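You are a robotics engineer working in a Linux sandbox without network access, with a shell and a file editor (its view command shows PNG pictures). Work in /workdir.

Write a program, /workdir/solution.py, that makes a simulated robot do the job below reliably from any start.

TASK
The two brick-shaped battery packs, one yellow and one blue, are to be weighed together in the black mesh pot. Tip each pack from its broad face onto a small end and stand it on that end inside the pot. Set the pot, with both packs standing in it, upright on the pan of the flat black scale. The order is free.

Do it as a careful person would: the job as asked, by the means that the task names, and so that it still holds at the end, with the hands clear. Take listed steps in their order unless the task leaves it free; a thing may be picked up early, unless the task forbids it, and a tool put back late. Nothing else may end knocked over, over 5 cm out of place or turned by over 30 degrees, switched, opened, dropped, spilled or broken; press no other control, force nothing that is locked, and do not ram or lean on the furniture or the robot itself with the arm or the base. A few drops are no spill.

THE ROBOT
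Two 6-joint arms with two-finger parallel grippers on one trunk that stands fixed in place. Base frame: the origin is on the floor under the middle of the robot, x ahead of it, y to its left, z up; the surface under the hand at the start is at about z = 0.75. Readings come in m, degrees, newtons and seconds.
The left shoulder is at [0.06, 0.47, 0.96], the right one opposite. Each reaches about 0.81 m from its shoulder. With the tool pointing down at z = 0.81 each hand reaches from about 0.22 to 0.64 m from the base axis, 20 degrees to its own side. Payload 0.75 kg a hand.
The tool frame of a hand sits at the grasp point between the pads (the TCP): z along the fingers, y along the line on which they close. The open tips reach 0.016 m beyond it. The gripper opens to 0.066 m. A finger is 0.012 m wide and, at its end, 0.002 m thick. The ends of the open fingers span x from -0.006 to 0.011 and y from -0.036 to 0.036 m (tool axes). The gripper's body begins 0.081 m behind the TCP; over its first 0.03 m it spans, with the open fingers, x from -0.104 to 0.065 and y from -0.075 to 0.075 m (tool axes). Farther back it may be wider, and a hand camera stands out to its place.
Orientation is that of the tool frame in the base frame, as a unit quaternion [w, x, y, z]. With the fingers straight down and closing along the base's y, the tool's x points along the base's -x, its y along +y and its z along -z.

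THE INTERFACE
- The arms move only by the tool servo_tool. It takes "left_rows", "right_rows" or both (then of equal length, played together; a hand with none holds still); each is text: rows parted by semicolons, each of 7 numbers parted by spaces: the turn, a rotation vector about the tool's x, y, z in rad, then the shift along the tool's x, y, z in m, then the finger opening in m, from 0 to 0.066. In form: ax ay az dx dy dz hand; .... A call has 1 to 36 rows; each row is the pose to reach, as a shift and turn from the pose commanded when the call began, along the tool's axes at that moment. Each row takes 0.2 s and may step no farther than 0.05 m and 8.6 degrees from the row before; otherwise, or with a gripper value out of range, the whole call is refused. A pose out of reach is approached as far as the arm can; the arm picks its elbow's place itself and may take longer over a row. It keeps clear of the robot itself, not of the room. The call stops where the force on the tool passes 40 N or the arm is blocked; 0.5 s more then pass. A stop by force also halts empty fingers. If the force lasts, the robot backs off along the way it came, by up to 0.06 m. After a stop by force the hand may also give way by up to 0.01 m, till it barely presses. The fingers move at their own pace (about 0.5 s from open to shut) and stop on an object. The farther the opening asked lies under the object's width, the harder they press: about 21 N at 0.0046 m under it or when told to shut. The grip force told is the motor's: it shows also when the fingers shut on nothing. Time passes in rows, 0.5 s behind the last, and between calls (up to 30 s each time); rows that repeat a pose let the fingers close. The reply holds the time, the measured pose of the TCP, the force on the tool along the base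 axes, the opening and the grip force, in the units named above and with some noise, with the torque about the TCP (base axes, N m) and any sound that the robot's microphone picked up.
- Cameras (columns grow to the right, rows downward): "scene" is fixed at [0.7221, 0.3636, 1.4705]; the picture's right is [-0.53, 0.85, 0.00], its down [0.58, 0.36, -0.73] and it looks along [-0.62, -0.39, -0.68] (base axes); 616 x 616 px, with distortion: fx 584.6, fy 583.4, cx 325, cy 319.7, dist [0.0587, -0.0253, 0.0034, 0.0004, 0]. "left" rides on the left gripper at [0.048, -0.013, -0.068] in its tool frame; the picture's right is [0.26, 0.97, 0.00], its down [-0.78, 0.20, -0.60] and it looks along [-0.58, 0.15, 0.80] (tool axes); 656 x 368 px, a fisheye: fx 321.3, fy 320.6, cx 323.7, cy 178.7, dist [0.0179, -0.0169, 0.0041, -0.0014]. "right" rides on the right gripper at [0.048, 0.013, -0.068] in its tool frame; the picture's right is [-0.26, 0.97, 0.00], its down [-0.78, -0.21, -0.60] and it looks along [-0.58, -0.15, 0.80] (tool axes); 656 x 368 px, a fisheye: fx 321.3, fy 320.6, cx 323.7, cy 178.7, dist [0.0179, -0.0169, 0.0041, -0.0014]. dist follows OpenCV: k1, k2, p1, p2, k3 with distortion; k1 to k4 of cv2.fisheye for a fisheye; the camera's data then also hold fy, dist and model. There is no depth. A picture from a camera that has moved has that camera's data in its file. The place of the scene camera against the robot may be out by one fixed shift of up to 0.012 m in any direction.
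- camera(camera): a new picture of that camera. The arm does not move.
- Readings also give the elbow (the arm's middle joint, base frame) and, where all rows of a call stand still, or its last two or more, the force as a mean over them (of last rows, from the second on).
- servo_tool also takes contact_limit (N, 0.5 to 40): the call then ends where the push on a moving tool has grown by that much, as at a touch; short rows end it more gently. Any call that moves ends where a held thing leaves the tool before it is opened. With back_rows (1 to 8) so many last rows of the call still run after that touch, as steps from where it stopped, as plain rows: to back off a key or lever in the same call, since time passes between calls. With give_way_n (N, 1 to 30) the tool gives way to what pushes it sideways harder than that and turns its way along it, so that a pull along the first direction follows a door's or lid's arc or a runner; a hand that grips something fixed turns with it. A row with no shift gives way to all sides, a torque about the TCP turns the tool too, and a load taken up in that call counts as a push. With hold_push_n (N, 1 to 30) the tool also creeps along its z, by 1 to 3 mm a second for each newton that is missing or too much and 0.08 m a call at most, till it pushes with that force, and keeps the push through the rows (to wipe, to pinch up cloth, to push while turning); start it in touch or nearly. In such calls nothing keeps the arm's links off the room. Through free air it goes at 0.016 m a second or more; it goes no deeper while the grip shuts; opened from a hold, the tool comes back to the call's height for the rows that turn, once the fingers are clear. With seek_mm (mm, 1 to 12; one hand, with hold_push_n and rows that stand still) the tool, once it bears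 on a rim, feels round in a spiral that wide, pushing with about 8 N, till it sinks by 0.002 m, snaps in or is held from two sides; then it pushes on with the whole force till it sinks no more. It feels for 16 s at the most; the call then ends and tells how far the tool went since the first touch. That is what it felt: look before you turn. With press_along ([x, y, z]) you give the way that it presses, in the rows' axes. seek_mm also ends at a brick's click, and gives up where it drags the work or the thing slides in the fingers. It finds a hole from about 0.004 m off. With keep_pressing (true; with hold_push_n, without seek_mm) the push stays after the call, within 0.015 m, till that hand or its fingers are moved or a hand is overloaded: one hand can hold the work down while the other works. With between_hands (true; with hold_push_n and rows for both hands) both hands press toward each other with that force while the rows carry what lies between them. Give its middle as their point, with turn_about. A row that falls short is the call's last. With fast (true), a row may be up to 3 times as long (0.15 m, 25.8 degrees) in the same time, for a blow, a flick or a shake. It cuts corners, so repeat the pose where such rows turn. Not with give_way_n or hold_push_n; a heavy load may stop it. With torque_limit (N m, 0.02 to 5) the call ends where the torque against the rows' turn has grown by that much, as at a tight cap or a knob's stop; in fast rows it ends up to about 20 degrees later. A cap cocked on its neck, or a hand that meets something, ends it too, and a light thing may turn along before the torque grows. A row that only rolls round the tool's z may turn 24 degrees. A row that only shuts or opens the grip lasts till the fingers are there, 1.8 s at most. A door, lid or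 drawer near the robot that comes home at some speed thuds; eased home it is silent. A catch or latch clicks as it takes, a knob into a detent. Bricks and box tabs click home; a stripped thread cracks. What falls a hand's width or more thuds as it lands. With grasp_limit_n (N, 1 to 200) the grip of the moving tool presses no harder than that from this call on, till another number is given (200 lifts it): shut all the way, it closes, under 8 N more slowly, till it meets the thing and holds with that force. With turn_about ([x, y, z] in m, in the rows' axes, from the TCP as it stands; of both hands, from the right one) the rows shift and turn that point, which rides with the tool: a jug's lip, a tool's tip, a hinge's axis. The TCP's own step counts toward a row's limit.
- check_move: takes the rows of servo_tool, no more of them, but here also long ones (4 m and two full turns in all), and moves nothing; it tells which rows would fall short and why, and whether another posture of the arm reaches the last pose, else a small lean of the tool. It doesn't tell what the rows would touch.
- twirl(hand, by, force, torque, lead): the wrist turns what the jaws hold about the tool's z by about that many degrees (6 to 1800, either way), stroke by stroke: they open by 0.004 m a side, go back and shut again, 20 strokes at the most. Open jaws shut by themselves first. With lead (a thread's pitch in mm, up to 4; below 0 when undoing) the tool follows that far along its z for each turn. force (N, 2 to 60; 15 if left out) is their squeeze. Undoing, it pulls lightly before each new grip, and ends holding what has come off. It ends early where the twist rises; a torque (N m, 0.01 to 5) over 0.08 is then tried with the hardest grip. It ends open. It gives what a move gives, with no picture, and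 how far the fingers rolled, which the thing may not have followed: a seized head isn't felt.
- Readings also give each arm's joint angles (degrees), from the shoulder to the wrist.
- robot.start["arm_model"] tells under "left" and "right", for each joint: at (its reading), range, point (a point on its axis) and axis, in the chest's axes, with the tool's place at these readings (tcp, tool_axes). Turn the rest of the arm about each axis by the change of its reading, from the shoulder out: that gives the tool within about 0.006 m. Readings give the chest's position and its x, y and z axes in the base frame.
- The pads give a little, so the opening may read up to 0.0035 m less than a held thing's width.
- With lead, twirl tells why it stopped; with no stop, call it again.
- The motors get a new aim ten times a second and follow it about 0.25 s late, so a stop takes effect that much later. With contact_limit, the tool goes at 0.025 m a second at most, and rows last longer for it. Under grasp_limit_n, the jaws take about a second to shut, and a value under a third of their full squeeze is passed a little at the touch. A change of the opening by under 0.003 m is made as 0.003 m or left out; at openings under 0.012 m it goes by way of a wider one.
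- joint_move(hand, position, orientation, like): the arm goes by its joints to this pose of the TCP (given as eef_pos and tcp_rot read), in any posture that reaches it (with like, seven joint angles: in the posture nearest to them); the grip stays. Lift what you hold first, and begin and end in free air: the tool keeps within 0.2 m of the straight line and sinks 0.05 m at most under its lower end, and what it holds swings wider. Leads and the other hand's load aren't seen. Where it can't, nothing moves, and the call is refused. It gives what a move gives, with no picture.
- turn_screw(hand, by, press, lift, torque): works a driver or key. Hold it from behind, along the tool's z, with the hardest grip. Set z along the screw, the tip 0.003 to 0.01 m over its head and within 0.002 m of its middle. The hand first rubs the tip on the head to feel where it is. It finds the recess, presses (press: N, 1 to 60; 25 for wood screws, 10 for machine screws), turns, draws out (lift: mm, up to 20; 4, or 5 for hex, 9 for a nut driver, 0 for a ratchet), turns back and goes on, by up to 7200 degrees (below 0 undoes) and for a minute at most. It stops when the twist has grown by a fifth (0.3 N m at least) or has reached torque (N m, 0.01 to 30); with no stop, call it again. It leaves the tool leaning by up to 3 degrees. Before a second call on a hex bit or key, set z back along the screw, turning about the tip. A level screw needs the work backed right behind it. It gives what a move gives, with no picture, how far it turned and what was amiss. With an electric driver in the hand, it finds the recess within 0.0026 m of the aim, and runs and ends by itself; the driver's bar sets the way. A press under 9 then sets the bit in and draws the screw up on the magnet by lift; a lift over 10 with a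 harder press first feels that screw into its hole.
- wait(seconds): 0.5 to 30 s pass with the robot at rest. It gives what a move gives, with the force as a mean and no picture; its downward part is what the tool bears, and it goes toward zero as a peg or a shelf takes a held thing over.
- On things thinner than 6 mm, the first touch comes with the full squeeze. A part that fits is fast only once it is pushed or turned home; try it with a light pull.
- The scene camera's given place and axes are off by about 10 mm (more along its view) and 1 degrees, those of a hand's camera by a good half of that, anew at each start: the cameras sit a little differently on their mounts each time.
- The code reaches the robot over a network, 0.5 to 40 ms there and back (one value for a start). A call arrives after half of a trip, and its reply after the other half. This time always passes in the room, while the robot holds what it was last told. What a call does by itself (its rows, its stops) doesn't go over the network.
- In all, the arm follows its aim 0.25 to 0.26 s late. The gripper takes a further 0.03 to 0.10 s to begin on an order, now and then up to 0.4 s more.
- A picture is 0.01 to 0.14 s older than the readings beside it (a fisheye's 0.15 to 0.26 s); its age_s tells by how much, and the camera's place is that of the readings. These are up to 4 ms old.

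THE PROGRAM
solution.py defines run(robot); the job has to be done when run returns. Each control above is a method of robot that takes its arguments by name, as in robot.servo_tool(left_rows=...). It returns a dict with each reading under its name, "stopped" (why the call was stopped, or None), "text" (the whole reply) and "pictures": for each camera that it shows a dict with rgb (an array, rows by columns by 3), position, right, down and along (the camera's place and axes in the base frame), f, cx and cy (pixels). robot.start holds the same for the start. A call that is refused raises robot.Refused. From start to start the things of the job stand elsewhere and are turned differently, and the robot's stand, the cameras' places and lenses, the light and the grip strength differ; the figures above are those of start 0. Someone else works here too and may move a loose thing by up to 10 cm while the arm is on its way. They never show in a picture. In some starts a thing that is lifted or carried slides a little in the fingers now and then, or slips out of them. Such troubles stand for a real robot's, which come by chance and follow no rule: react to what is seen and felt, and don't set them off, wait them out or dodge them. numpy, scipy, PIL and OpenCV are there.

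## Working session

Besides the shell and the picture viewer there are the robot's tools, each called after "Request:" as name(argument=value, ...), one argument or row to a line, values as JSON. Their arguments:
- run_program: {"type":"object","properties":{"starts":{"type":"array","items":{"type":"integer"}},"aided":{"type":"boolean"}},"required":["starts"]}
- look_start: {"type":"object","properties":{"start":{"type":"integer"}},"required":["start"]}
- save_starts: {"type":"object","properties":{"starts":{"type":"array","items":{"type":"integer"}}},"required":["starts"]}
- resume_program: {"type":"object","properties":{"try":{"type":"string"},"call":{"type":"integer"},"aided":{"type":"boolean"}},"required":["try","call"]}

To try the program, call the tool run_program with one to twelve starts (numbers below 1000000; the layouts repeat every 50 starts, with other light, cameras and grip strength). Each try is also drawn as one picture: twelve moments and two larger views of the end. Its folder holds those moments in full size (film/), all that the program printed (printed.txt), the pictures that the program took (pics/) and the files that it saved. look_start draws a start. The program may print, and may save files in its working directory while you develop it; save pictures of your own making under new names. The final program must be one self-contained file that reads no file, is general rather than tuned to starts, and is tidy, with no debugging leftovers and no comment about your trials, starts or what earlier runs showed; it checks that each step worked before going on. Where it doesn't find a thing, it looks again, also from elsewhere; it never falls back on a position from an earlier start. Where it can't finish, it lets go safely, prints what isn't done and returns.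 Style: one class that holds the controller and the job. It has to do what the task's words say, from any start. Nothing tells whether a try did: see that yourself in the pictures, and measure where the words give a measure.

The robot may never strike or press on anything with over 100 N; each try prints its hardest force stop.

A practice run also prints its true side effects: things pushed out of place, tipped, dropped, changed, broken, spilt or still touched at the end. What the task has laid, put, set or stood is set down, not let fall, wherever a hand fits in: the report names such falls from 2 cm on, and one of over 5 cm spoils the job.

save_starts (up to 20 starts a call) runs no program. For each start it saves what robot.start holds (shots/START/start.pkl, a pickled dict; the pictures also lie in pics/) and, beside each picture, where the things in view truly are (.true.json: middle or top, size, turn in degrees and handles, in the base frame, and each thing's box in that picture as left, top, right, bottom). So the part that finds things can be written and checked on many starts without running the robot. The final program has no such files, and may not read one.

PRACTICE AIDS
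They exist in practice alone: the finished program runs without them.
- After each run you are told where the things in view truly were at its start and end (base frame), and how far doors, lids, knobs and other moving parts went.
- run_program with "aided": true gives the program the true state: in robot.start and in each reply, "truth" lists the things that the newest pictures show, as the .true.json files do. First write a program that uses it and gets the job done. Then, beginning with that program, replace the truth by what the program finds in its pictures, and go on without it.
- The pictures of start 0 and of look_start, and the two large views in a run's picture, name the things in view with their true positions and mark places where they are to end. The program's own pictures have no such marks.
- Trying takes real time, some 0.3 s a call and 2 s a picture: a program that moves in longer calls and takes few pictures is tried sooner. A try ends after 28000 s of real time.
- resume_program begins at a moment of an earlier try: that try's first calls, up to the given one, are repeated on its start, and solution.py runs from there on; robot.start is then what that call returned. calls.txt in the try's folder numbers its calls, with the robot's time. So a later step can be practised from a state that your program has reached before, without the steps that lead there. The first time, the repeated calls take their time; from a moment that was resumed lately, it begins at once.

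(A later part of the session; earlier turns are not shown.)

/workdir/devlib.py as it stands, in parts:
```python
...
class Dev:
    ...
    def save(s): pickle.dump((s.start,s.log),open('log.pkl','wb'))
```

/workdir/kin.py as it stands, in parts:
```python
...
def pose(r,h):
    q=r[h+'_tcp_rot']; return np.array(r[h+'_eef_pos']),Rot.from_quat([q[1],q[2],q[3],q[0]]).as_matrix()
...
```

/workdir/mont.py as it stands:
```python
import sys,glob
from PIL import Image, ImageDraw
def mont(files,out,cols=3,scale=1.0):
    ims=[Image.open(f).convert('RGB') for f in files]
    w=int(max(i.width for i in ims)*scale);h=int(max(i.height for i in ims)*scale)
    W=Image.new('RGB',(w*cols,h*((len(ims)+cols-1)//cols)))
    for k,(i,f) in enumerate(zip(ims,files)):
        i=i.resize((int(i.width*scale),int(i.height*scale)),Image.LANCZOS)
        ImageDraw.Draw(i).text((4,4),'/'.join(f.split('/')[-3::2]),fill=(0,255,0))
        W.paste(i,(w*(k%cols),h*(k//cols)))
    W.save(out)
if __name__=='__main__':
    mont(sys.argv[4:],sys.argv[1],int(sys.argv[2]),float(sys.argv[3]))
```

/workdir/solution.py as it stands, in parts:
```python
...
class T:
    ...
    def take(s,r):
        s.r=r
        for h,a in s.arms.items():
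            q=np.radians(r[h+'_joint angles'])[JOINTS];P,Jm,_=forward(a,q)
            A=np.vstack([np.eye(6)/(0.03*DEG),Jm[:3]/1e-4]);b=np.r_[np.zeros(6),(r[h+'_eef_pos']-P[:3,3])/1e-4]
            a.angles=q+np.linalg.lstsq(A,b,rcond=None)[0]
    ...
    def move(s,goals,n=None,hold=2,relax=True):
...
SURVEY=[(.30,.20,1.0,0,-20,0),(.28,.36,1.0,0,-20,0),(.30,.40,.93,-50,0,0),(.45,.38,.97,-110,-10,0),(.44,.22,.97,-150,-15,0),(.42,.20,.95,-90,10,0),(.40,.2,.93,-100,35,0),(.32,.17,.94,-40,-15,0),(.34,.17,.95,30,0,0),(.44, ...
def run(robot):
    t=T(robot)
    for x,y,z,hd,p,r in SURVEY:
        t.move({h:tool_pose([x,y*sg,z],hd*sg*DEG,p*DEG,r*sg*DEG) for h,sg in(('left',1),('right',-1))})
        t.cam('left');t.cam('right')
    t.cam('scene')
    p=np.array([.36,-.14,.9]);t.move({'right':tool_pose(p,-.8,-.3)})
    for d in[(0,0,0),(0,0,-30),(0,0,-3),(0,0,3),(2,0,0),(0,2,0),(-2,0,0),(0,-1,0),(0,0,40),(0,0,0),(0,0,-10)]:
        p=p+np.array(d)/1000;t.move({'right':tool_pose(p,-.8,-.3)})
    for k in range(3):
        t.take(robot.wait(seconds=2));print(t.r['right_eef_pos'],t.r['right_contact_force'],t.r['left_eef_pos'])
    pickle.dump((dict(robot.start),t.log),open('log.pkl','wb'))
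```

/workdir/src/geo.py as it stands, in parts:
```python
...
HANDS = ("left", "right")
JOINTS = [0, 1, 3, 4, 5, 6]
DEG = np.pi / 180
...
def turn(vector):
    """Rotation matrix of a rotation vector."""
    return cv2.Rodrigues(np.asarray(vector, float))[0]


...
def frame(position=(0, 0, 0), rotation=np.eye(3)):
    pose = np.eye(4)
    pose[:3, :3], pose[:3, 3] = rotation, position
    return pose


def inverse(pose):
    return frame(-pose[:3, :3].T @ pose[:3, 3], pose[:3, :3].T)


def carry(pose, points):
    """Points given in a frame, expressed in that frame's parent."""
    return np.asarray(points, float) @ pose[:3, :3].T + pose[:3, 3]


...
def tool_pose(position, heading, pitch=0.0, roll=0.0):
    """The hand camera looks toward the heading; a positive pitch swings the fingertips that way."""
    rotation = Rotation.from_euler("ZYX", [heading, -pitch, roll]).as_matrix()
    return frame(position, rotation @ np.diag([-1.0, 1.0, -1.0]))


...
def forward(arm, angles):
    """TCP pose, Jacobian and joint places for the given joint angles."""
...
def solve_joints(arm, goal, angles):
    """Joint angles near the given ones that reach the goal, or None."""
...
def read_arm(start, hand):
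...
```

```bash
cd /workdir; python3 - <<'E'
s=open('body.py').read()
open('tbase.py','w').write(s[:s.index('def run(')])
E
cat > body.py <<'E'
def run(robot):
    t=T(robot);h='right';a=t.arms[h]
    p=np.array([.36,-.14,.9]);t.move({'right':tool_pose(p,.8,0)})
    P=forward(a,a.aim)[0];q0=a.aim.copy();P0=P.copy()
    def step(d,n=1,**kw):
        nonlocal P
        d=np.array(d)/1000;l=P[:3,:3].T@d
        r=robot.servo_tool(right_rows=';'.join('0 0 0 %f %f %f 0.066'%tuple(l*(k+1)/n) for k in range(n)),**kw);t.take(r)
        P=frame(P[:3,3]+d,P[:3,:3]);qc=solve_joints(a,P,a.aim)
        tau=forward(a,a.angles)[1].T@np.r_[r[h+'_contact_force'],r[h+'_moment']]
        print(r['time_s'],'cmd %5.1f'%((P[2,3]-P0[2,3])*1000),'pos',(r['right_eef_pos']-P0[:3,3])*1000,'lag',(qc-a.angles)/DEG,'tau',tau,r['stopped'] or '')
    for k in range(4):step([0,0,0])
    for k in range(10):step([0,0,-2])
    for k in range(3):step([0,0,0])
    for k in range(14):step([0,0,2])
    for k in range(4):step([0,0,-10],10)
    for k in range(3):step([0,0,-10],5,contact_limit=8)
E
cat src/geo.py tbase.py body.py > solution.py
```

```text
(no output)
```

Request:
run_program(
  starts=[3],
  aided=true,
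)

```text
start 3: the program ran to its end; ended at 40 s after 39 calls; force stops 0; side effects: none; picture: runs/007_start3/film.png
truly, at the start (base frame, m): yellow battery pack middle [0.479, -0.293, 0.76], turned -115.0 degrees; pen pot top [0.412, 0.107, 0.754], turned 176.0 degrees; blue battery pack middle [0.305, 0.344, 0.76], turned -66.0 degrees; pen pot middle [0.412, 0.107, 0.799], turned 176.0 degrees; parts scale pan top [0.418, -0.12, 0.768], turned -90.0 degrees; parts scale middle [0.4, -0.12, 0.759], turned -90.0 degrees; parts scale tare button middle [0.314, -0.175, 0.769], slid to -0.0 (shut 0.0, open 0.002); orange propeller middle [0.573, -0.023, 0.753], turned 13.0 degrees; orange propeller middle [0.555, 0.025, 0.753], turned -62.0 degrees; usb stick middle [0.643, -0.005, 0.754], turned -75.0 degrees; brushless motor middle [0.581, 0.074, 0.762], turned -170.0 degrees; brushless motor middle [0.548, 0.168, 0.762], turned -70.0 degrees; brushless motor middle [0.562, 0.119, 0.762], turned -25.0 degrees; throttle dial middle [0.732, -0.226, 0.787], turned to 0.0 degrees (shut 0.0, open 180.0); brushless motor middle [0.599, 0.166, 0.762], turned 60.0 degrees; alcohol spray trigger middle [0.804, -0.015, 0.93], turned to -0.0 degrees (shut 0.0, open 20.0)
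truly, at the end (base frame, m): yellow battery pack middle [0.479, -0.293, 0.76], turned -115.0 degrees; pen pot top [0.412, 0.107, 0.754], turned 176.0 degrees; blue battery pack middle [0.305, 0.344, 0.76], turned -66.0 degrees; pen pot middle [0.412, 0.107, 0.799], turned 176.0 degrees; parts scale pan top [0.418, -0.12, 0.768], turned -90.0 degrees; parts scale middle [0.4, -0.12, 0.759], turned -90.0 degrees; parts scale tare button middle [0.314, -0.175, 0.769], slid to -0.0 (shut 0.0, open 0.002); orange propeller middle [0.573, -0.023, 0.753], turned 13.0 degrees; orange propeller middle [0.555, 0.025, 0.753], turned -62.0 degrees; brushless motor middle [0.581, 0.074, 0.762], turned -170.0 degrees; usb stick middle [0.643, -0.005, 0.754], turned -75.0 degrees; brushless motor middle [0.562, 0.119, 0.762], turned -25.0 degrees; brushless motor middle [0.548, 0.168, 0.762], turned -70.0 degrees; throttle dial middle [0.732, -0.226, 0.787], turned to 0.0 degrees (shut 0.0, open 180.0); brushless motor middle [0.599, 0.166, 0.762], turned 60.0 degrees; steel parts dish middle [0.688, 0.1, 0.771], turned -90.0 degrees
truly, parts that move: parts scale tare button slides from 0 (shut) to 2 (open) mm: -0 at the start, -0 to -0 on the way, -0 at the end; throttle dial turns from 0 (shut) to 180 (open) degrees: 0 at the start, 0 to 0 on the way, 0 at the end; alcohol spray trigger turns from 0 (shut) to 20 (open) degrees: -0 at the start, -0 to -0 on the way, -0 at the end
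04  0.45  0.28  0.11 -0.02 -0.04] tau [-0.11 -1.09  0.13 -0.01  0.35 -0.01] 
17.0 cmd -16.0 pos [  0.7   0.9 -13.2] lag [-0.05  0.28  0.13  0.1   0.   -0.04] tau [-0.18 -0.24  1.17 -0.01  0.69  0.01] 
17.7 cmd -14.0 pos [  0.3   0.4 -13.2] lag [-0.05  0.11 -0.02  0.1   0.13 -0.04] tau [-0.26  1.25  3.32 -0.08  1.53  0.02] 
18.5 cmd -12.0 pos [ -0.4  -0.6 -13. ] lag [-0.04 -0.04 -0.15  0.11  0.09 -0.04] tau [0.11 1.96 4.33 0.15 1.97 0.04] 
19.2 cmd -10.0 pos [ -0.8  -1.2 -12.9] lag [-0.02 -0.22 -0.26  0.11  0.07 -0.04] tau [-0.27  2.18  3.98 -0.03  1.61  0.04] 
19.9 cmd  -8.0 pos [ -0.9  -1.  -11.3] lag [-0.04 -0.35 -0.14  0.1  -0.04 -0.04] tau [-0.27  2.45  4.57 -0.05  1.92  0.01] 
20.6 cmd  -6.0 pos [ -1.2  -0.8 -10.5] lag [-0.08 -0.51 -0.12  0.09 -0.02 -0.04] tau [0.2  2.7  4.34 0.16 1.64 0.02] 
21.3 cmd  -4.0 pos [-1.  -0.8 -9.3] lag [-0.06 -0.63 -0.07  0.1  -0.06 -0.04] tau [ 0.19  2.89  3.95  0.1   1.29 -0.01] 
22.1 cmd  -2.0 pos [-1.2 -1.5 -8.7] lag [-0.03 -0.78 -0.12  0.11 -0.08 -0.04] tau [-0.33  3.31  4.14 -0.08  1.24 -0.  ] 
22.8 cmd   0.0 pos [-1.2 -1.3 -7.1] lag [-0.05 -0.88 -0.05  0.1  -0.14 -0.04] tau [-0.39  2.7   2.98 -0.13  0.67  0.  ] 
23.5 cmd   2.0 pos [-1.5 -1.7 -6.8] lag [-0.04 -1.03 -0.16  0.11 -0.04 -0.04] tau [0.16 2.56 2.36 0.15 0.28 0.04] 
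24.2 cmd   4.0 pos [-1.4 -1.8 -6. ] lag [-0.03 -1.17 -0.19  0.11  0.01 -0.04] tau [-0.19  3.56  3.63 -0.02  0.74  0.03] 
24.9 cmd   6.0 pos [-1.5 -1.8 -5.1] lag [-0.04 -1.31 -0.19  0.11  0.03 -0.04] tau [0.01 3.44 3.04 0.07 0.34 0.01] 
25.7 cmd   8.0 pos [-1.6 -2.1 -4.2] lag [-0.02 -1.39 -0.28  0.11  0.08 -0.04] tau [0.07 3.33 2.77 0.09 0.21 0.03] 
28.2 cmd  -2.0 pos [ 0.5  0.5 -4.5] lag [-0.04 -0.65  0.54  0.11 -0.45 -0.04] tau [ 0.09 -1.07 -3.59  0.11 -1.85  0.05] 
30.7 cmd -12.0 pos [ 1.3  1.5 -8.6] lag [-0.05  0.12  0.52  0.1  -0.34 -0.04] tau [ 0.3  -2.16 -3.45  0.14 -1.26  0.03] 
33.2 cmd -22.0 pos [  1.3   1.4 -14.3] lag [-0.04  0.76  0.37  0.11 -0.36 -0.04] tau [ 0.07 -2.81 -3.2   0.12 -0.78  0.06] 
35.7 cmd -32.0 pos [  1.7   1.6 -24. ] lag [-0.03  0.8   0.38  0.11 -0.32 -0.04] tau [ 0.08 -2.48 -2.55  0.08 -0.48  0.02] 
37.3 cmd -42.0 pos [  1.9   1.7 -34.1] lag [-0.05  0.77  0.41  0.2  -0.37 -0.04] tau [ 0.   -2.7  -2.44  0.02 -0.34  0.05] 
38.8 cmd -52.0 pos [  1.7   1.6 -44.1] lag [-0.05  0.84  0.3   0.2  -0.31 -0.04] tau [-0.36 -2.69 -2.94 -0.09 -0.69  0.03] 
40.3 cmd -62.0 pos [  2.5   2.3 -56. ] lag [-0.04  0.46  0.52  0.21 -0.22 -0.04] tau [ 0.1  -2.58 -2.07  0.13 -0.15  0.04]
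```

```bash
cd /workdir; cat $(ls -d runs/* | tail -1)/printed.txt
```

```text
right 3.3 err [ 1.58 -0.06  2.29] dq [  3.29  -0.52  14.13   0.09 -14.42 -42.45] res [-0.19 -0.09 -0.34  0.09  0.27 -0.24] F [-6.1, -5.9, -3.9]
4.1 cmd   0.0 pos [-1.4  0.1 -2.2] lag [-0.18 -0.12 -0.25  0.09  0.17 -0.24] tau [-0.23  1.38  2.97  0.08  1.25  0.1 ] 
4.8 cmd   0.0 pos [-1.4  0.2 -2. ] lag [-0.18 -0.1  -0.24  0.09  0.17 -0.24] tau [0.07 1.63 2.98 0.18 1.16 0.07] 
5.5 cmd   0.0 pos [-1.3  0.3 -1.9] lag [-0.18 -0.1  -0.22  0.09  0.18 -0.24] tau [-0.07  1.47  2.91  0.05  1.22  0.02] 
6.2 cmd   0.0 pos [-1.2  0.4 -1.8] lag [-0.18 -0.1  -0.21  0.09  0.19 -0.24] tau [-0.02  1.45  2.71  0.11  1.07  0.05] 
6.9 cmd  -2.0 pos [-1.1  0.3 -1.6] lag [-0.17  0.05  0.01  0.1  -0.17 -0.24] tau [ 0.07 -0.88 -1.6   0.13 -0.56  0.06] 
7.7 cmd  -4.0 pos [-0.7  0.8 -1.7] lag [-0.17  0.19  0.18  0.09 -0.3  -0.24] tau [-0.36 -0.85 -0.87 -0.07  0.03  0.04] 
8.4 cmd  -6.0 pos [ 0.   1.8 -2.2] lag [-0.19  0.32  0.28  0.09 -0.19 -0.24] tau [-0.09 -2.44 -3.45  0.08 -1.14  0.08] 
9.1 cmd  -8.0 pos [ 0.3  2.1 -2.4] lag [-0.18  0.44  0.45  0.09 -0.34 -0.24] tau [ 0.66 -2.65 -3.16  0.4  -0.84  0.06] 
9.8 cmd -10.0 pos [ 0.9  2.5 -2.6] lag [-0.17  0.61  0.53  0.1  -0.35 -0.24] tau [-0.06 -2.78 -2.86  0.04 -0.55  0.05] 
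10.5 cmd -12.0 pos [ 1.1  2.6 -3.1] lag [-0.16  0.74  0.65  0.1  -0.5  -0.24] tau [-0.13 -2.77 -2.67  0.   -0.45  0.01] 
11.3 cmd -14.0 pos [ 1.   2.7 -6.1] lag [-0.17  0.65  0.59  0.09 -0.41 -0.24] tau [ 0.13 -2.56 -2.72  0.14 -0.55  0.05] 
12.0 cmd -16.0 pos [ 1.6  2.6 -8.3] lag [-0.1   0.66  0.54  0.08 -0.28 -0.14] tau [ 0.25 -2.51 -2.58  0.23 -0.47  0.07] 
12.7 cmd -18.0 pos [ 1.7  1.9 -9.2] lag [-0.05  0.74  0.63  0.1  -0.55 -0.04] tau [ 0.61 -2.37 -1.91  0.37 -0.06  0.07] 
13.4 cmd -20.0 pos [  2.1   2.3 -11.8] lag [-0.04  0.68  0.6   0.11 -0.35 -0.04] tau [-0.45 -2.19 -2.56 -0.1  -0.62  0.06] 
14.1 cmd -20.0 pos [  2.    2.2 -12.1] lag [-0.04  0.66  0.58  0.1  -0.35 -0.04] tau [-0.05 -2.53 -2.82  0.08 -0.67  0.04] 
14.9 cmd -20.0 pos [  1.7   1.7 -12.7] lag [-0.03  0.65  0.48  0.11 -0.35 -0.04] tau [ 0.12 -2.34 -2.91  0.11 -0.8   0.04] 
15.6 cmd -20.0 pos [  1.6   1.6 -12.9] lag [-0.03  0.63  0.45  0.11 -0.33 -0.04] tau [-0.44 -2.49 -2.94 -0.16 -0.78  0.01] 
16.3 cmd -18.0 pos [  1.5   1.5 -13.1] lag [-0.04  0.45  0.28  0.11 -0.02 -0.04] tau [-0.11 -1.09  0.13 -0.01  0.35 -0.01] 
17.0 cmd -16.0 pos [  0.7   0.9 -13.2] lag [-0.05  0.28  0.13  0.1   0.   -0.04] tau [-0.18 -0.24  1.17 -0.01  0.69  0.01] 
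17.7 cmd -14.0 pos [  0.3   0.4 -13.2] lag [-0.05  0.11 -0.02  0.1   0.13 -0.04] tau [-0.26  1.25  3.32 -0.08  1.53  0.02] 
18.5 cmd -12.0 pos [ -0.4  -0.6 -13. ] lag [-0.04 -0.04 -0.15  0.11  0.09 -0.04] tau [0.11 1.96 4.33 0.15 1.97 0.04] 
19.2 cmd -10.0 pos [ -0.8  -1.2 -12.9] lag [-0.02 -0.22 -0.26  0.11  0.07 -0.04] tau [-0.27  2.18  3.98 -0.03  1.61  0.04] 
19.9 cmd  -8.0 pos [ -0.9  -1.  -11.3] lag [-0.04 -0.35 -0.14  0.1  -0.04 -0.04] tau [-0.27  2.45  4.57 -0.05  1.92  0.01] 
20.6 cmd  -6.0 pos [ -1.2  -0.8 -10.5] lag [-0.08 -0.51 -0.12  0.09 -0.02 -0.04] tau [0.2  2.7  4.34 0.16 1.64 0.02] 
21.3 cmd  -4.0 pos [-1.  -0.8 -9.3] lag [-0.06 -0.63 -0.07  0.1  -0.06 -0.04] tau [ 0.19  2.89  3.95  0.1   1.29 -0.01] 
22.1 cmd  -2.0 pos [-1.2 -1.5 -8.7] lag [-0.03 -0.78 -0.12  0.11 -0.08 -0.04] tau [-0.33  3.31  4.14 -0.08  1.24 -0.  ] 
22.8 cmd   0.0 pos [-1.2 -1.3 -7.1] lag [-0.05 -0.88 -0.05  0.1  -0.14 -0.04] tau [-0.39  2.7   2.98 -0.13  0.67  0.  ] 
23.5 cmd   2.0 pos [-1.5 -1.7 -6.8] lag [-0.04 -1.03 -0.16  0.11 -0.04 -0.04] tau [0.16 2.56 2.36 0.15 0.28 0.04] 
24.2 cmd   4.0 pos [-1.4 -1.8 -6. ] lag [-0.03 -1.17 -0.19  0.11  0.01 -0.04] tau [-0.19  3.56  3.63 -0.02  0.74  0.03] 
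24.9 cmd   6.0 pos [-1.5 -1.8 -5.1] lag [-0.04 -1.31 -0.19  0.11  0.03 -0.04] tau [0.01 3.44 3.04 0.07 0.34 0.01] 
25.7 cmd   8.0 pos [-1.6 -2.1 -4.2] lag [-0.02 -1.39 -0.28  0.11  0.08 -0.04] tau [0.07 3.33 2.77 0.09 0.21 0.03] 
28.2 cmd  -2.0 pos [ 0.5  0.5 -4.5] lag [-0.04 -0.65  0.54  0.11 -0.45 -0.04] tau [ 0.09 -1.07 -3.59  0.11 -1.85  0.05] 
30.7 cmd -12.0 pos [ 1.3  1.5 -8.6] lag [-0.05  0.12  0.52  0.1  -0.34 -0.04] tau [ 0.3  -2.16 -3.45  0.14 -1.26  0.03] 
33.2 cmd -22.0 pos [  1.3   1.4 -14.3] lag [-0.04  0.76  0.37  0.11 -0.36 -0.04] tau [ 0.07 -2.81 -3.2   0.12 -0.78  0.06] 
35.7 cmd -32.0 pos [  1.7   1.6 -24. ] lag [-0.03  0.8   0.38  0.11 -0.32 -0.04] tau [ 0.08 -2.48 -2.55  0.08 -0.48  0.02] 
37.3 cmd -42.0 pos [  1.9   1.7 -34.1] lag [-0.05  0.77  0.41  0.2  -0.37 -0.04] tau [ 0.   -2.7  -2.44  0.02 -0.34  0.05] 
38.8 cmd -52.0 pos [  1.7   1.6 -44.1] lag [-0.05  0.84  0.3   0.2  -0.31 -0.04] tau [-0.36 -2.69 -2.94 -0.09 -0.69  0.03] 
40.3 cmd -62.0 pos [  2.5   2.3 -56. ] lag [-0.04  0.46  0.52  0.21 -0.22 -0.04] tau [ 0.1  -2.58 -2.07  0.13 -0.15  0.04] 
```

```bash
cd /workdir; cat > src/cam.py <<'E'


# ---------------------------------------------------------------- cameras

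def make_view(hand, arm, picture):
    axes = np.transpose([picture["right"], picture["down"], picture["along"]])
    reported = frame(picture["position"], Rotation.from_matrix(axes).as_matrix())
    view = SimpleNamespace(
        hand=hand, rgb=picture["rgb"], angles=arm.angles.copy(), opening=arm.width,
        focal=np.array([picture["f"], picture["fy"]]), centre=np.array([picture["cx"], picture["cy"]]),
        bend=np.r_[np.asarray(picture["dist"])[3::-1], 1.0],
        seat=inverse(forward(arm, arm.angles)[0]) @ reported)
    place_view(view, arm)
    return view


def place_view(view, arm):
    """Work out where the tool and the camera truly were, by the arm's calibration."""
    view.tool = forward(arm, view.angles + arm.offsets)[0]
    view.pose = view.tool @ arm.mount @ view.seat


def project(view, points):
    local = (points - view.pose[:3, 3]) @ view.pose[:3, :3]
    across = np.hypot(local[..., 0], local[..., 1]) + 1e-12
    angle = np.arctan2(across, local[..., 2])
    radius = angle * np.polyval(view.bend, np.minimum(angle, 1.5) ** 2)
    return local[..., :2] * (radius / across)[..., None] * view.focal + view.centre


def camera_rays(view, pixels):
    flat = (np.asarray(pixels, float) - view.centre) / view.focal
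    radius = np.linalg.norm(flat, axis=-1, keepdims=True) + 1e-12
    angle = radius
    for _ in range(6):
        angle = radius / np.polyval(view.bend, angle ** 2)
    return np.concatenate([flat * np.sin(angle) / radius, np.cos(angle)], axis=-1)


def drop_to(view, pixels, height):
    """Where the pixels' rays meet the level plane at that height."""
    rays = camera_rays(view, pixels) @ view.pose[:3, :3].T
    return view.pose[:3, 3] + rays * ((height - view.pose[2, 3]) / np.minimum(rays[..., 2], -0.02))[..., None]


def match_views(views, table):
    """Pairs of rays (view, view, ray, ray) that look at the same spot of the work top."""
    sift = cv2.SIFT_create(900, contrastThreshold=0.012)
    found = []
    for view in views:
        keys, codes = sift.detectAndCompute(cv2.cvtColor(view.rgb, cv2.COLOR_RGB2GRAY), None)
        pixels = np.array([key.pt for key in keys]) - 0.25
        spots = drop_to(view, pixels, table + 0.015)
        near = np.linalg.norm(spots - view.pose[:3, 3], axis=1) < 0.7
        found.append((pixels[near], spots[near], np.sqrt(codes / codes.sum(1, keepdims=True))[near]))
    pairs = []
    for i, j in itertools.combinations(range(len(views)), 2):
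        (pixels_i, spots_i, codes_i), (pixels_j, spots_j, codes_j) = found[i], found[j]
        if min(len(pixels_i), len(pixels_j)) < 10:
            continue
        unlike = 1 - codes_i @ codes_j.T
        best, two = unlike.argmin(1), np.partition(unlike, 1, axis=1)[:, :2]
        good = (two[:, 0] < 0.55 * two[:, 1]) & (unlike.argmin(0)[best] == np.arange(len(best)))
        good &= np.linalg.norm(spots_i - spots_j[best], axis=1) < 0.09
        good &= np.linalg.norm(pixels_i - pixels_j[best], axis=1) > 5
        if good.sum() >= 6:
            for a, b in zip(camera_rays(views[i], pixels_i[good][:60]), camera_rays(views[j], pixels_j[best[good]][:60])):
                pairs.append((i, j, a, b))
    return [np.array(column) for column in zip(*pairs)]


def ray_gaps(views, pairs):
    """By how many pixels the two rays of each pair miss each other."""
    poses = np.array([view.pose for view in views])
    first, second = poses[pairs[0]], poses[pairs[1]]
    a = np.einsum("nij,nj->ni", first[:, :3, :3], pairs[2])
    b = np.einsum("nij,nj->ni", second[:, :3, :3], pairs[3])
    base = second[:, :3, 3] - first[:, :3, 3]
    spread = np.sqrt((np.cross(base, a) ** 2 + np.cross(base, b) ** 2).sum(1))
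    return (base * np.cross(a, b)).sum(1) / spread * views[0].focal[0]
E
cat > lib.py <<'E'
import pickle,sys,time,glob,os
for f in os.environ.get('PARTS','geo cam').split(): exec(open(f'/workdir/src/{f}.py').read())
np.set_printoptions(precision=2,suppress=True,linewidth=200)
def load(run):
    S,L=pickle.load(open(run+'/log.pkl','rb'));arms={h:read_arm(S,h) for h in HANDS};V=[]
    for l in L:
        if l['kind']=='cam' and l['c']!='scene':
            a=arms[l['c']];a.angles=l['q'] if 'q' in l else np.radians(l['r'][l['c']+'_joint angles'])[JOINTS];a.width=l['r'][l['c']+'_gripper_width']
            v=make_view(l['c'],a,l['pic']);v.truth=l['truth'];V.append(v)
    return arms,V
def truth(V,name):
    for v in V:
        for t in v.truth or []:
            if t['name']==name and 'centre' in t:return t
E
cat > c1.py <<'E'
from lib import *
PR=np.tile(np.r_[np.radians([1,1,1,3,1.5,4]),[.006]*3,[.5*DEG]*3],2)
def calib(arms,V,pairs):
    def setp(x):
        for y,h in zip((x*PR).reshape(2,-1),HANDS):
            a=arms[h];a.offsets=y[:6];c=next(v for v in V if v.hand==h).seat[:3,3];a.mount=frame(c+y[6:9],turn(y[9:12]))@frame(-c)
        for v in V:place_view(v,arms[v.hand])
    def f(x,w): setp(x);return np.r_[ray_gaps(V,pairs)*w,x]
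    x=np.zeros(len(PR))
    for sc in(20,8,3,1.5,1,1):
        setp(x);w=1/(1+(ray_gaps(V,pairs)/sc/2)**2)/sc/2
        r=least_squares(f,x,args=(w,),max_nfev=3);x=r.x
    setp(x);return x*PR,np.sqrt(np.diag(np.linalg.inv(r.jac.T@r.jac)))*PR
if __name__=='__main__':
  for run in sys.argv[1:]:
    arms,V=load(run);V=V[:58];t=time.time();pairs=match_views(V,.75);t1=time.time()
    x,sd=calib(arms,V,pairs);g=abs(ray_gaps(V,pairs));print(run,len(g),np.median(g),(g<1.5).mean(),t1-t,time.time()-t1)
    u=np.r_[[1/DEG]*6,[1000]*3,[1/DEG]*3]
    print(x.reshape(2,-1)*u);print(sd.reshape(2,-1)*u)
    P=np.array([v.pose for v in V]);A,B=P[pairs[0]],P[pairs[1]];a=np.einsum('nij,nj->ni',A[:,:3,:3],pairs[2]);b=np.einsum('nij,nj->ni',B[:,:3,:3],pairs[3])
    n=np.cross(a,b);s=(np.cross(B[:,:3,3]-A[:,:3,3],b)*n).sum(1)/(n*n).sum(1);X=A[:,:3,3]+a*s[:,None];ok=(g<1)&(np.linalg.norm(n,axis=1)>.25)
    c=truth(V,'parts scale')['centre'];m=ok&(abs(X[:,0]-c[0])<.1)&(abs(X[:,1]-c[1])<.075);print('scale z',m.sum(),np.percentile(X[m,2],[25,50,75])*1000)
    pickle.dump((arms,V),open(run+'/cal.pkl','wb'))
    ims=[]
    for h in HANDS:
        vs=[v for v in V if v.hand==h];im=np.uint8(np.clip(np.percentile([v.rgb for v in vs],70,axis=0)*1.5,0,255));im=cv2.resize(im,None,fx=2,fy=2,interpolation=cv2.INTER_CUBIC)[:480,250:1100].copy();v=vs[0]
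        for y in(-.033,.033):
            for P in[(-.006,y,.016),(.006,y,.016),(0,y,0)]:
                u=project(v,carry(v.tool,P));cv2.circle(im,(int(u[0]*2+.5-250),int(u[1]*2+.5)),2,(255,0,0),-1)
        ims.append(im)
    cv2.imwrite(run+'/tips.png',np.hstack(ims)[...,::-1])
E
python3 c1.py runs/006_start1 runs/006_start3 runs/005_start0 runs/005_start6; python3 mont.py m.png 1 0.8 runs/00[56]*/tips.png
```

```text
runs/006_start1 1971 0.4391496109156347 0.8330796549974632 1.4538586139678955 1.1393051147460938
[[ -0.33   0.33  -0.45   0.34   1.22  -1.28   6.96  -0.98 -10.73  -0.15  -0.35   0.02]
 [  0.38  -0.1   -0.19  -1.92   1.73   3.05  -7.58  -4.62  10.26  -0.47  -0.1    0.06]]
[[0.55 0.42 0.25 0.1  0.11 0.5  0.58 0.75 0.97 0.09 0.09 0.49]
 [0.45 0.39 0.22 0.08 0.11 0.5  0.47 0.5  0.63 0.07 0.08 0.5 ]]
scale z 113 [770.9  772.09 773.96]
runs/006_start3 1614 0.43881287503217875 0.8618339529120198 1.4651713371276855 1.14304518699646
[[  0.59   0.5    0.28  -2.34   0.63   3.36   6.94   0.17 -11.2    0.09  -0.17  -0.06]
 [ -0.28   0.05   0.53   0.17   0.8    2.63  -7.09   3.09  -1.79  -0.12  -0.23   0.01]]
[[0.29 0.47 0.28 0.12 0.13 0.5  0.73 0.68 0.75 0.07 0.09 0.49]
 [0.38 0.44 0.28 0.11 0.13 0.5  0.64 0.63 1.03 0.08 0.1  0.5 ]]
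scale z 99 [763.13 764.31 765.77]
runs/005_start0 12965 0.5054334211860549 0.8162745854222908 5.401396751403809 3.106764554977417
[[ -1.35   0.15   0.25   3.08  -0.62   3.95  -9.65  -0.79   8.61  -0.1    0.23  -0.04]
 [ -1.38   0.19  -0.12   4.15  -0.51  -6.83   2.87   5.34 -12.78  -0.09  -0.38  -0.13]]
[[0.03 0.09 0.07 0.03 0.05 0.5  0.24 0.42 0.33 0.04 0.04 0.5 ]
 [0.04 0.09 0.05 0.03 0.04 0.5  0.24 0.47 0.27 0.03 0.03 0.49]]
scale z 2133 [767.55 768.6  769.81]
runs/005_start6 14551 0.48082117301075705 0.8303896639406226 4.779698371887207 3.2579903602600098
[[-0.3   0.04 -0.19  0.17  0.71  2.29 -0.63  3.14 -5.49 -0.11  0.16 -0.05]
 [-0.67  0.09 -0.32  2.06  0.73 -2.36  1.02 -5.71 -5.56 -0.3  -0.24 -0.  ]]
[[0.03 0.08 0.06 0.04 0.06 0.5  0.2  0.44 0.29 0.03 0.03 0.49]
 [0.03 0.07 0.05 0.03 0.05 0.5  0.18 0.45 0.26 0.03 0.03 0.49]]
scale z 1769 [771.96 772.94 774.09]
```

View /workdir/m.png

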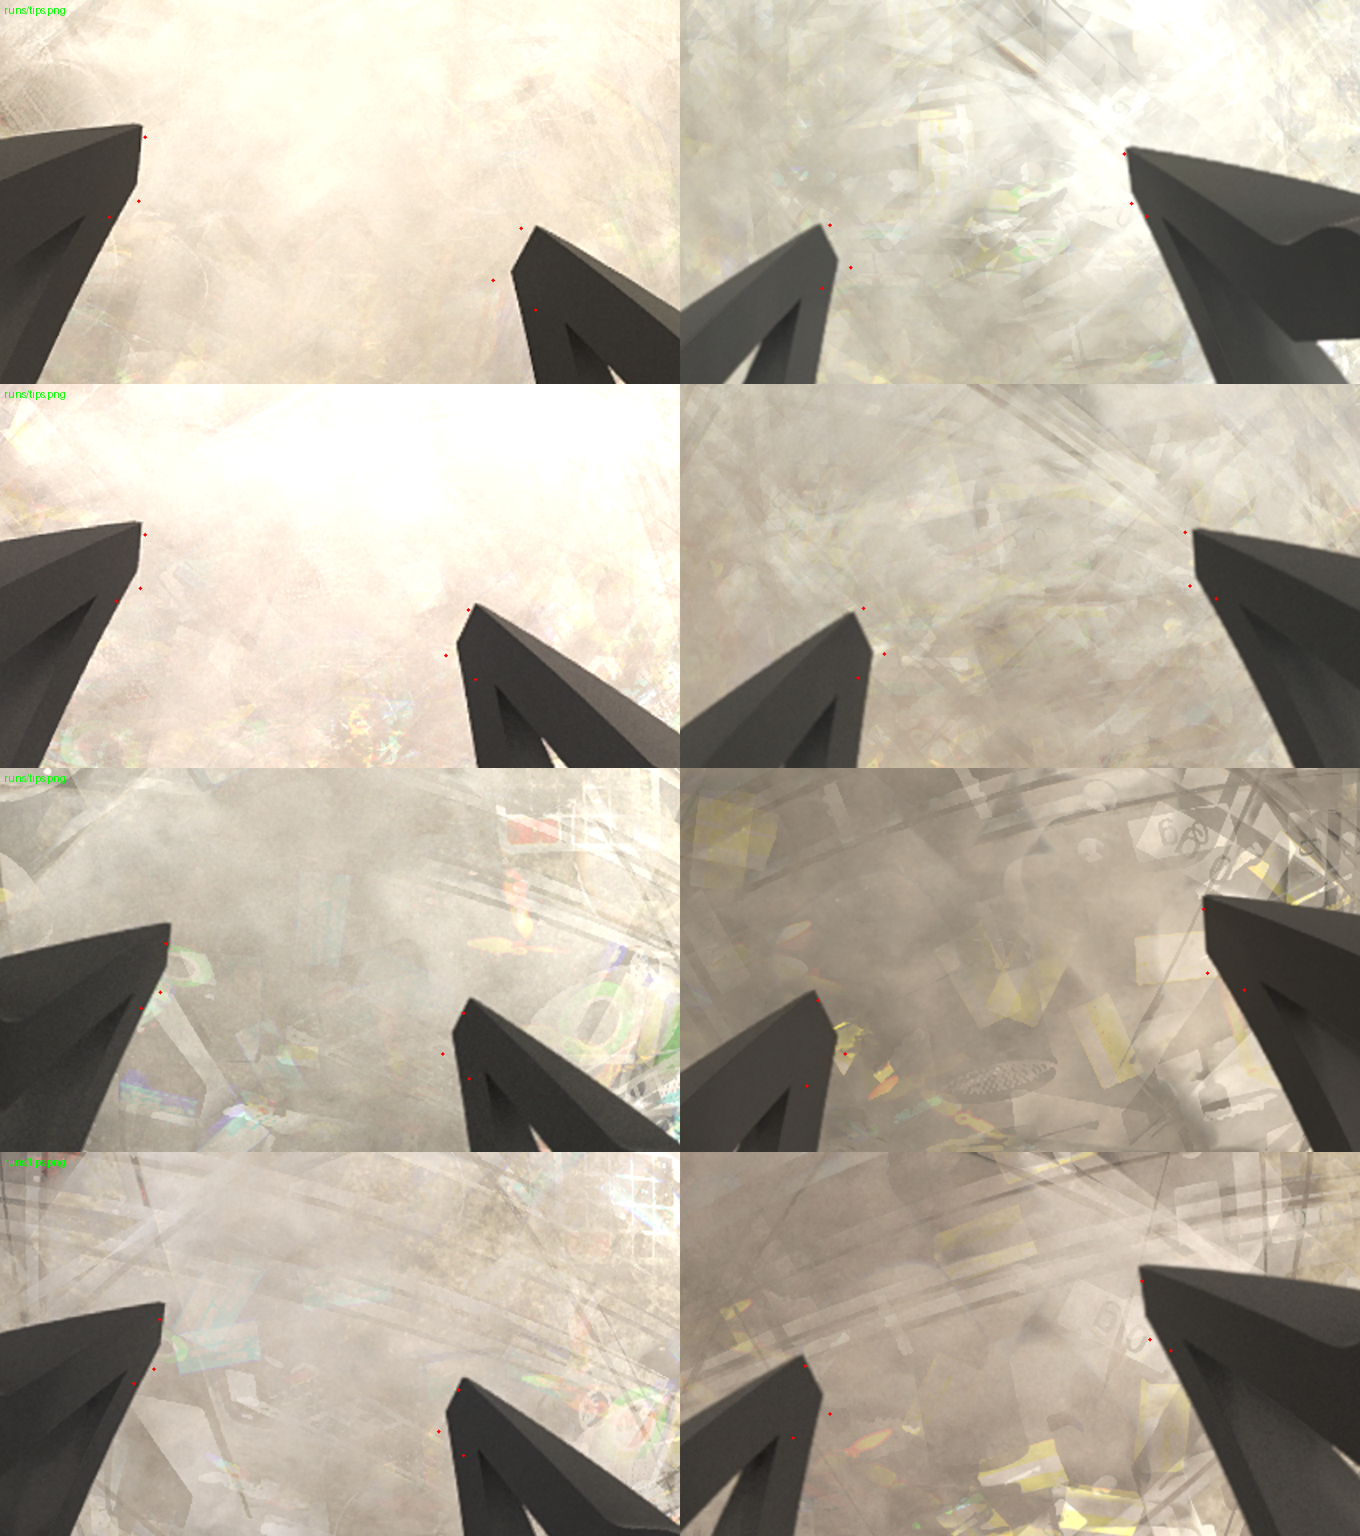

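```bash
cd /workdir; python3 - <<'E'
from PIL import Image
def cr(f,b,s): i=Image.open(f).crop(b);return i.resize((i.width*s,i.height*s),Image.BICUBIC)
W=Image.new('RGB',(1500,1150))
W.paste(cr('runs/004_start0/pics/022_left.png',(235,0,455,150),3),(0,0))
W.paste(cr('runs/004_start0/pics/011_right.png',(205,45,405,195),3),(0,460))
W.paste(cr('runs/004_start0/pics/018_left.png',(220,0,450,185),3),(700,0))
W.paste(cr('runs/004_start0/pics/013_right.png',(460,0,656,150),3),(700,570))
W.save('m.png')
E
```

```text
(no output)
```

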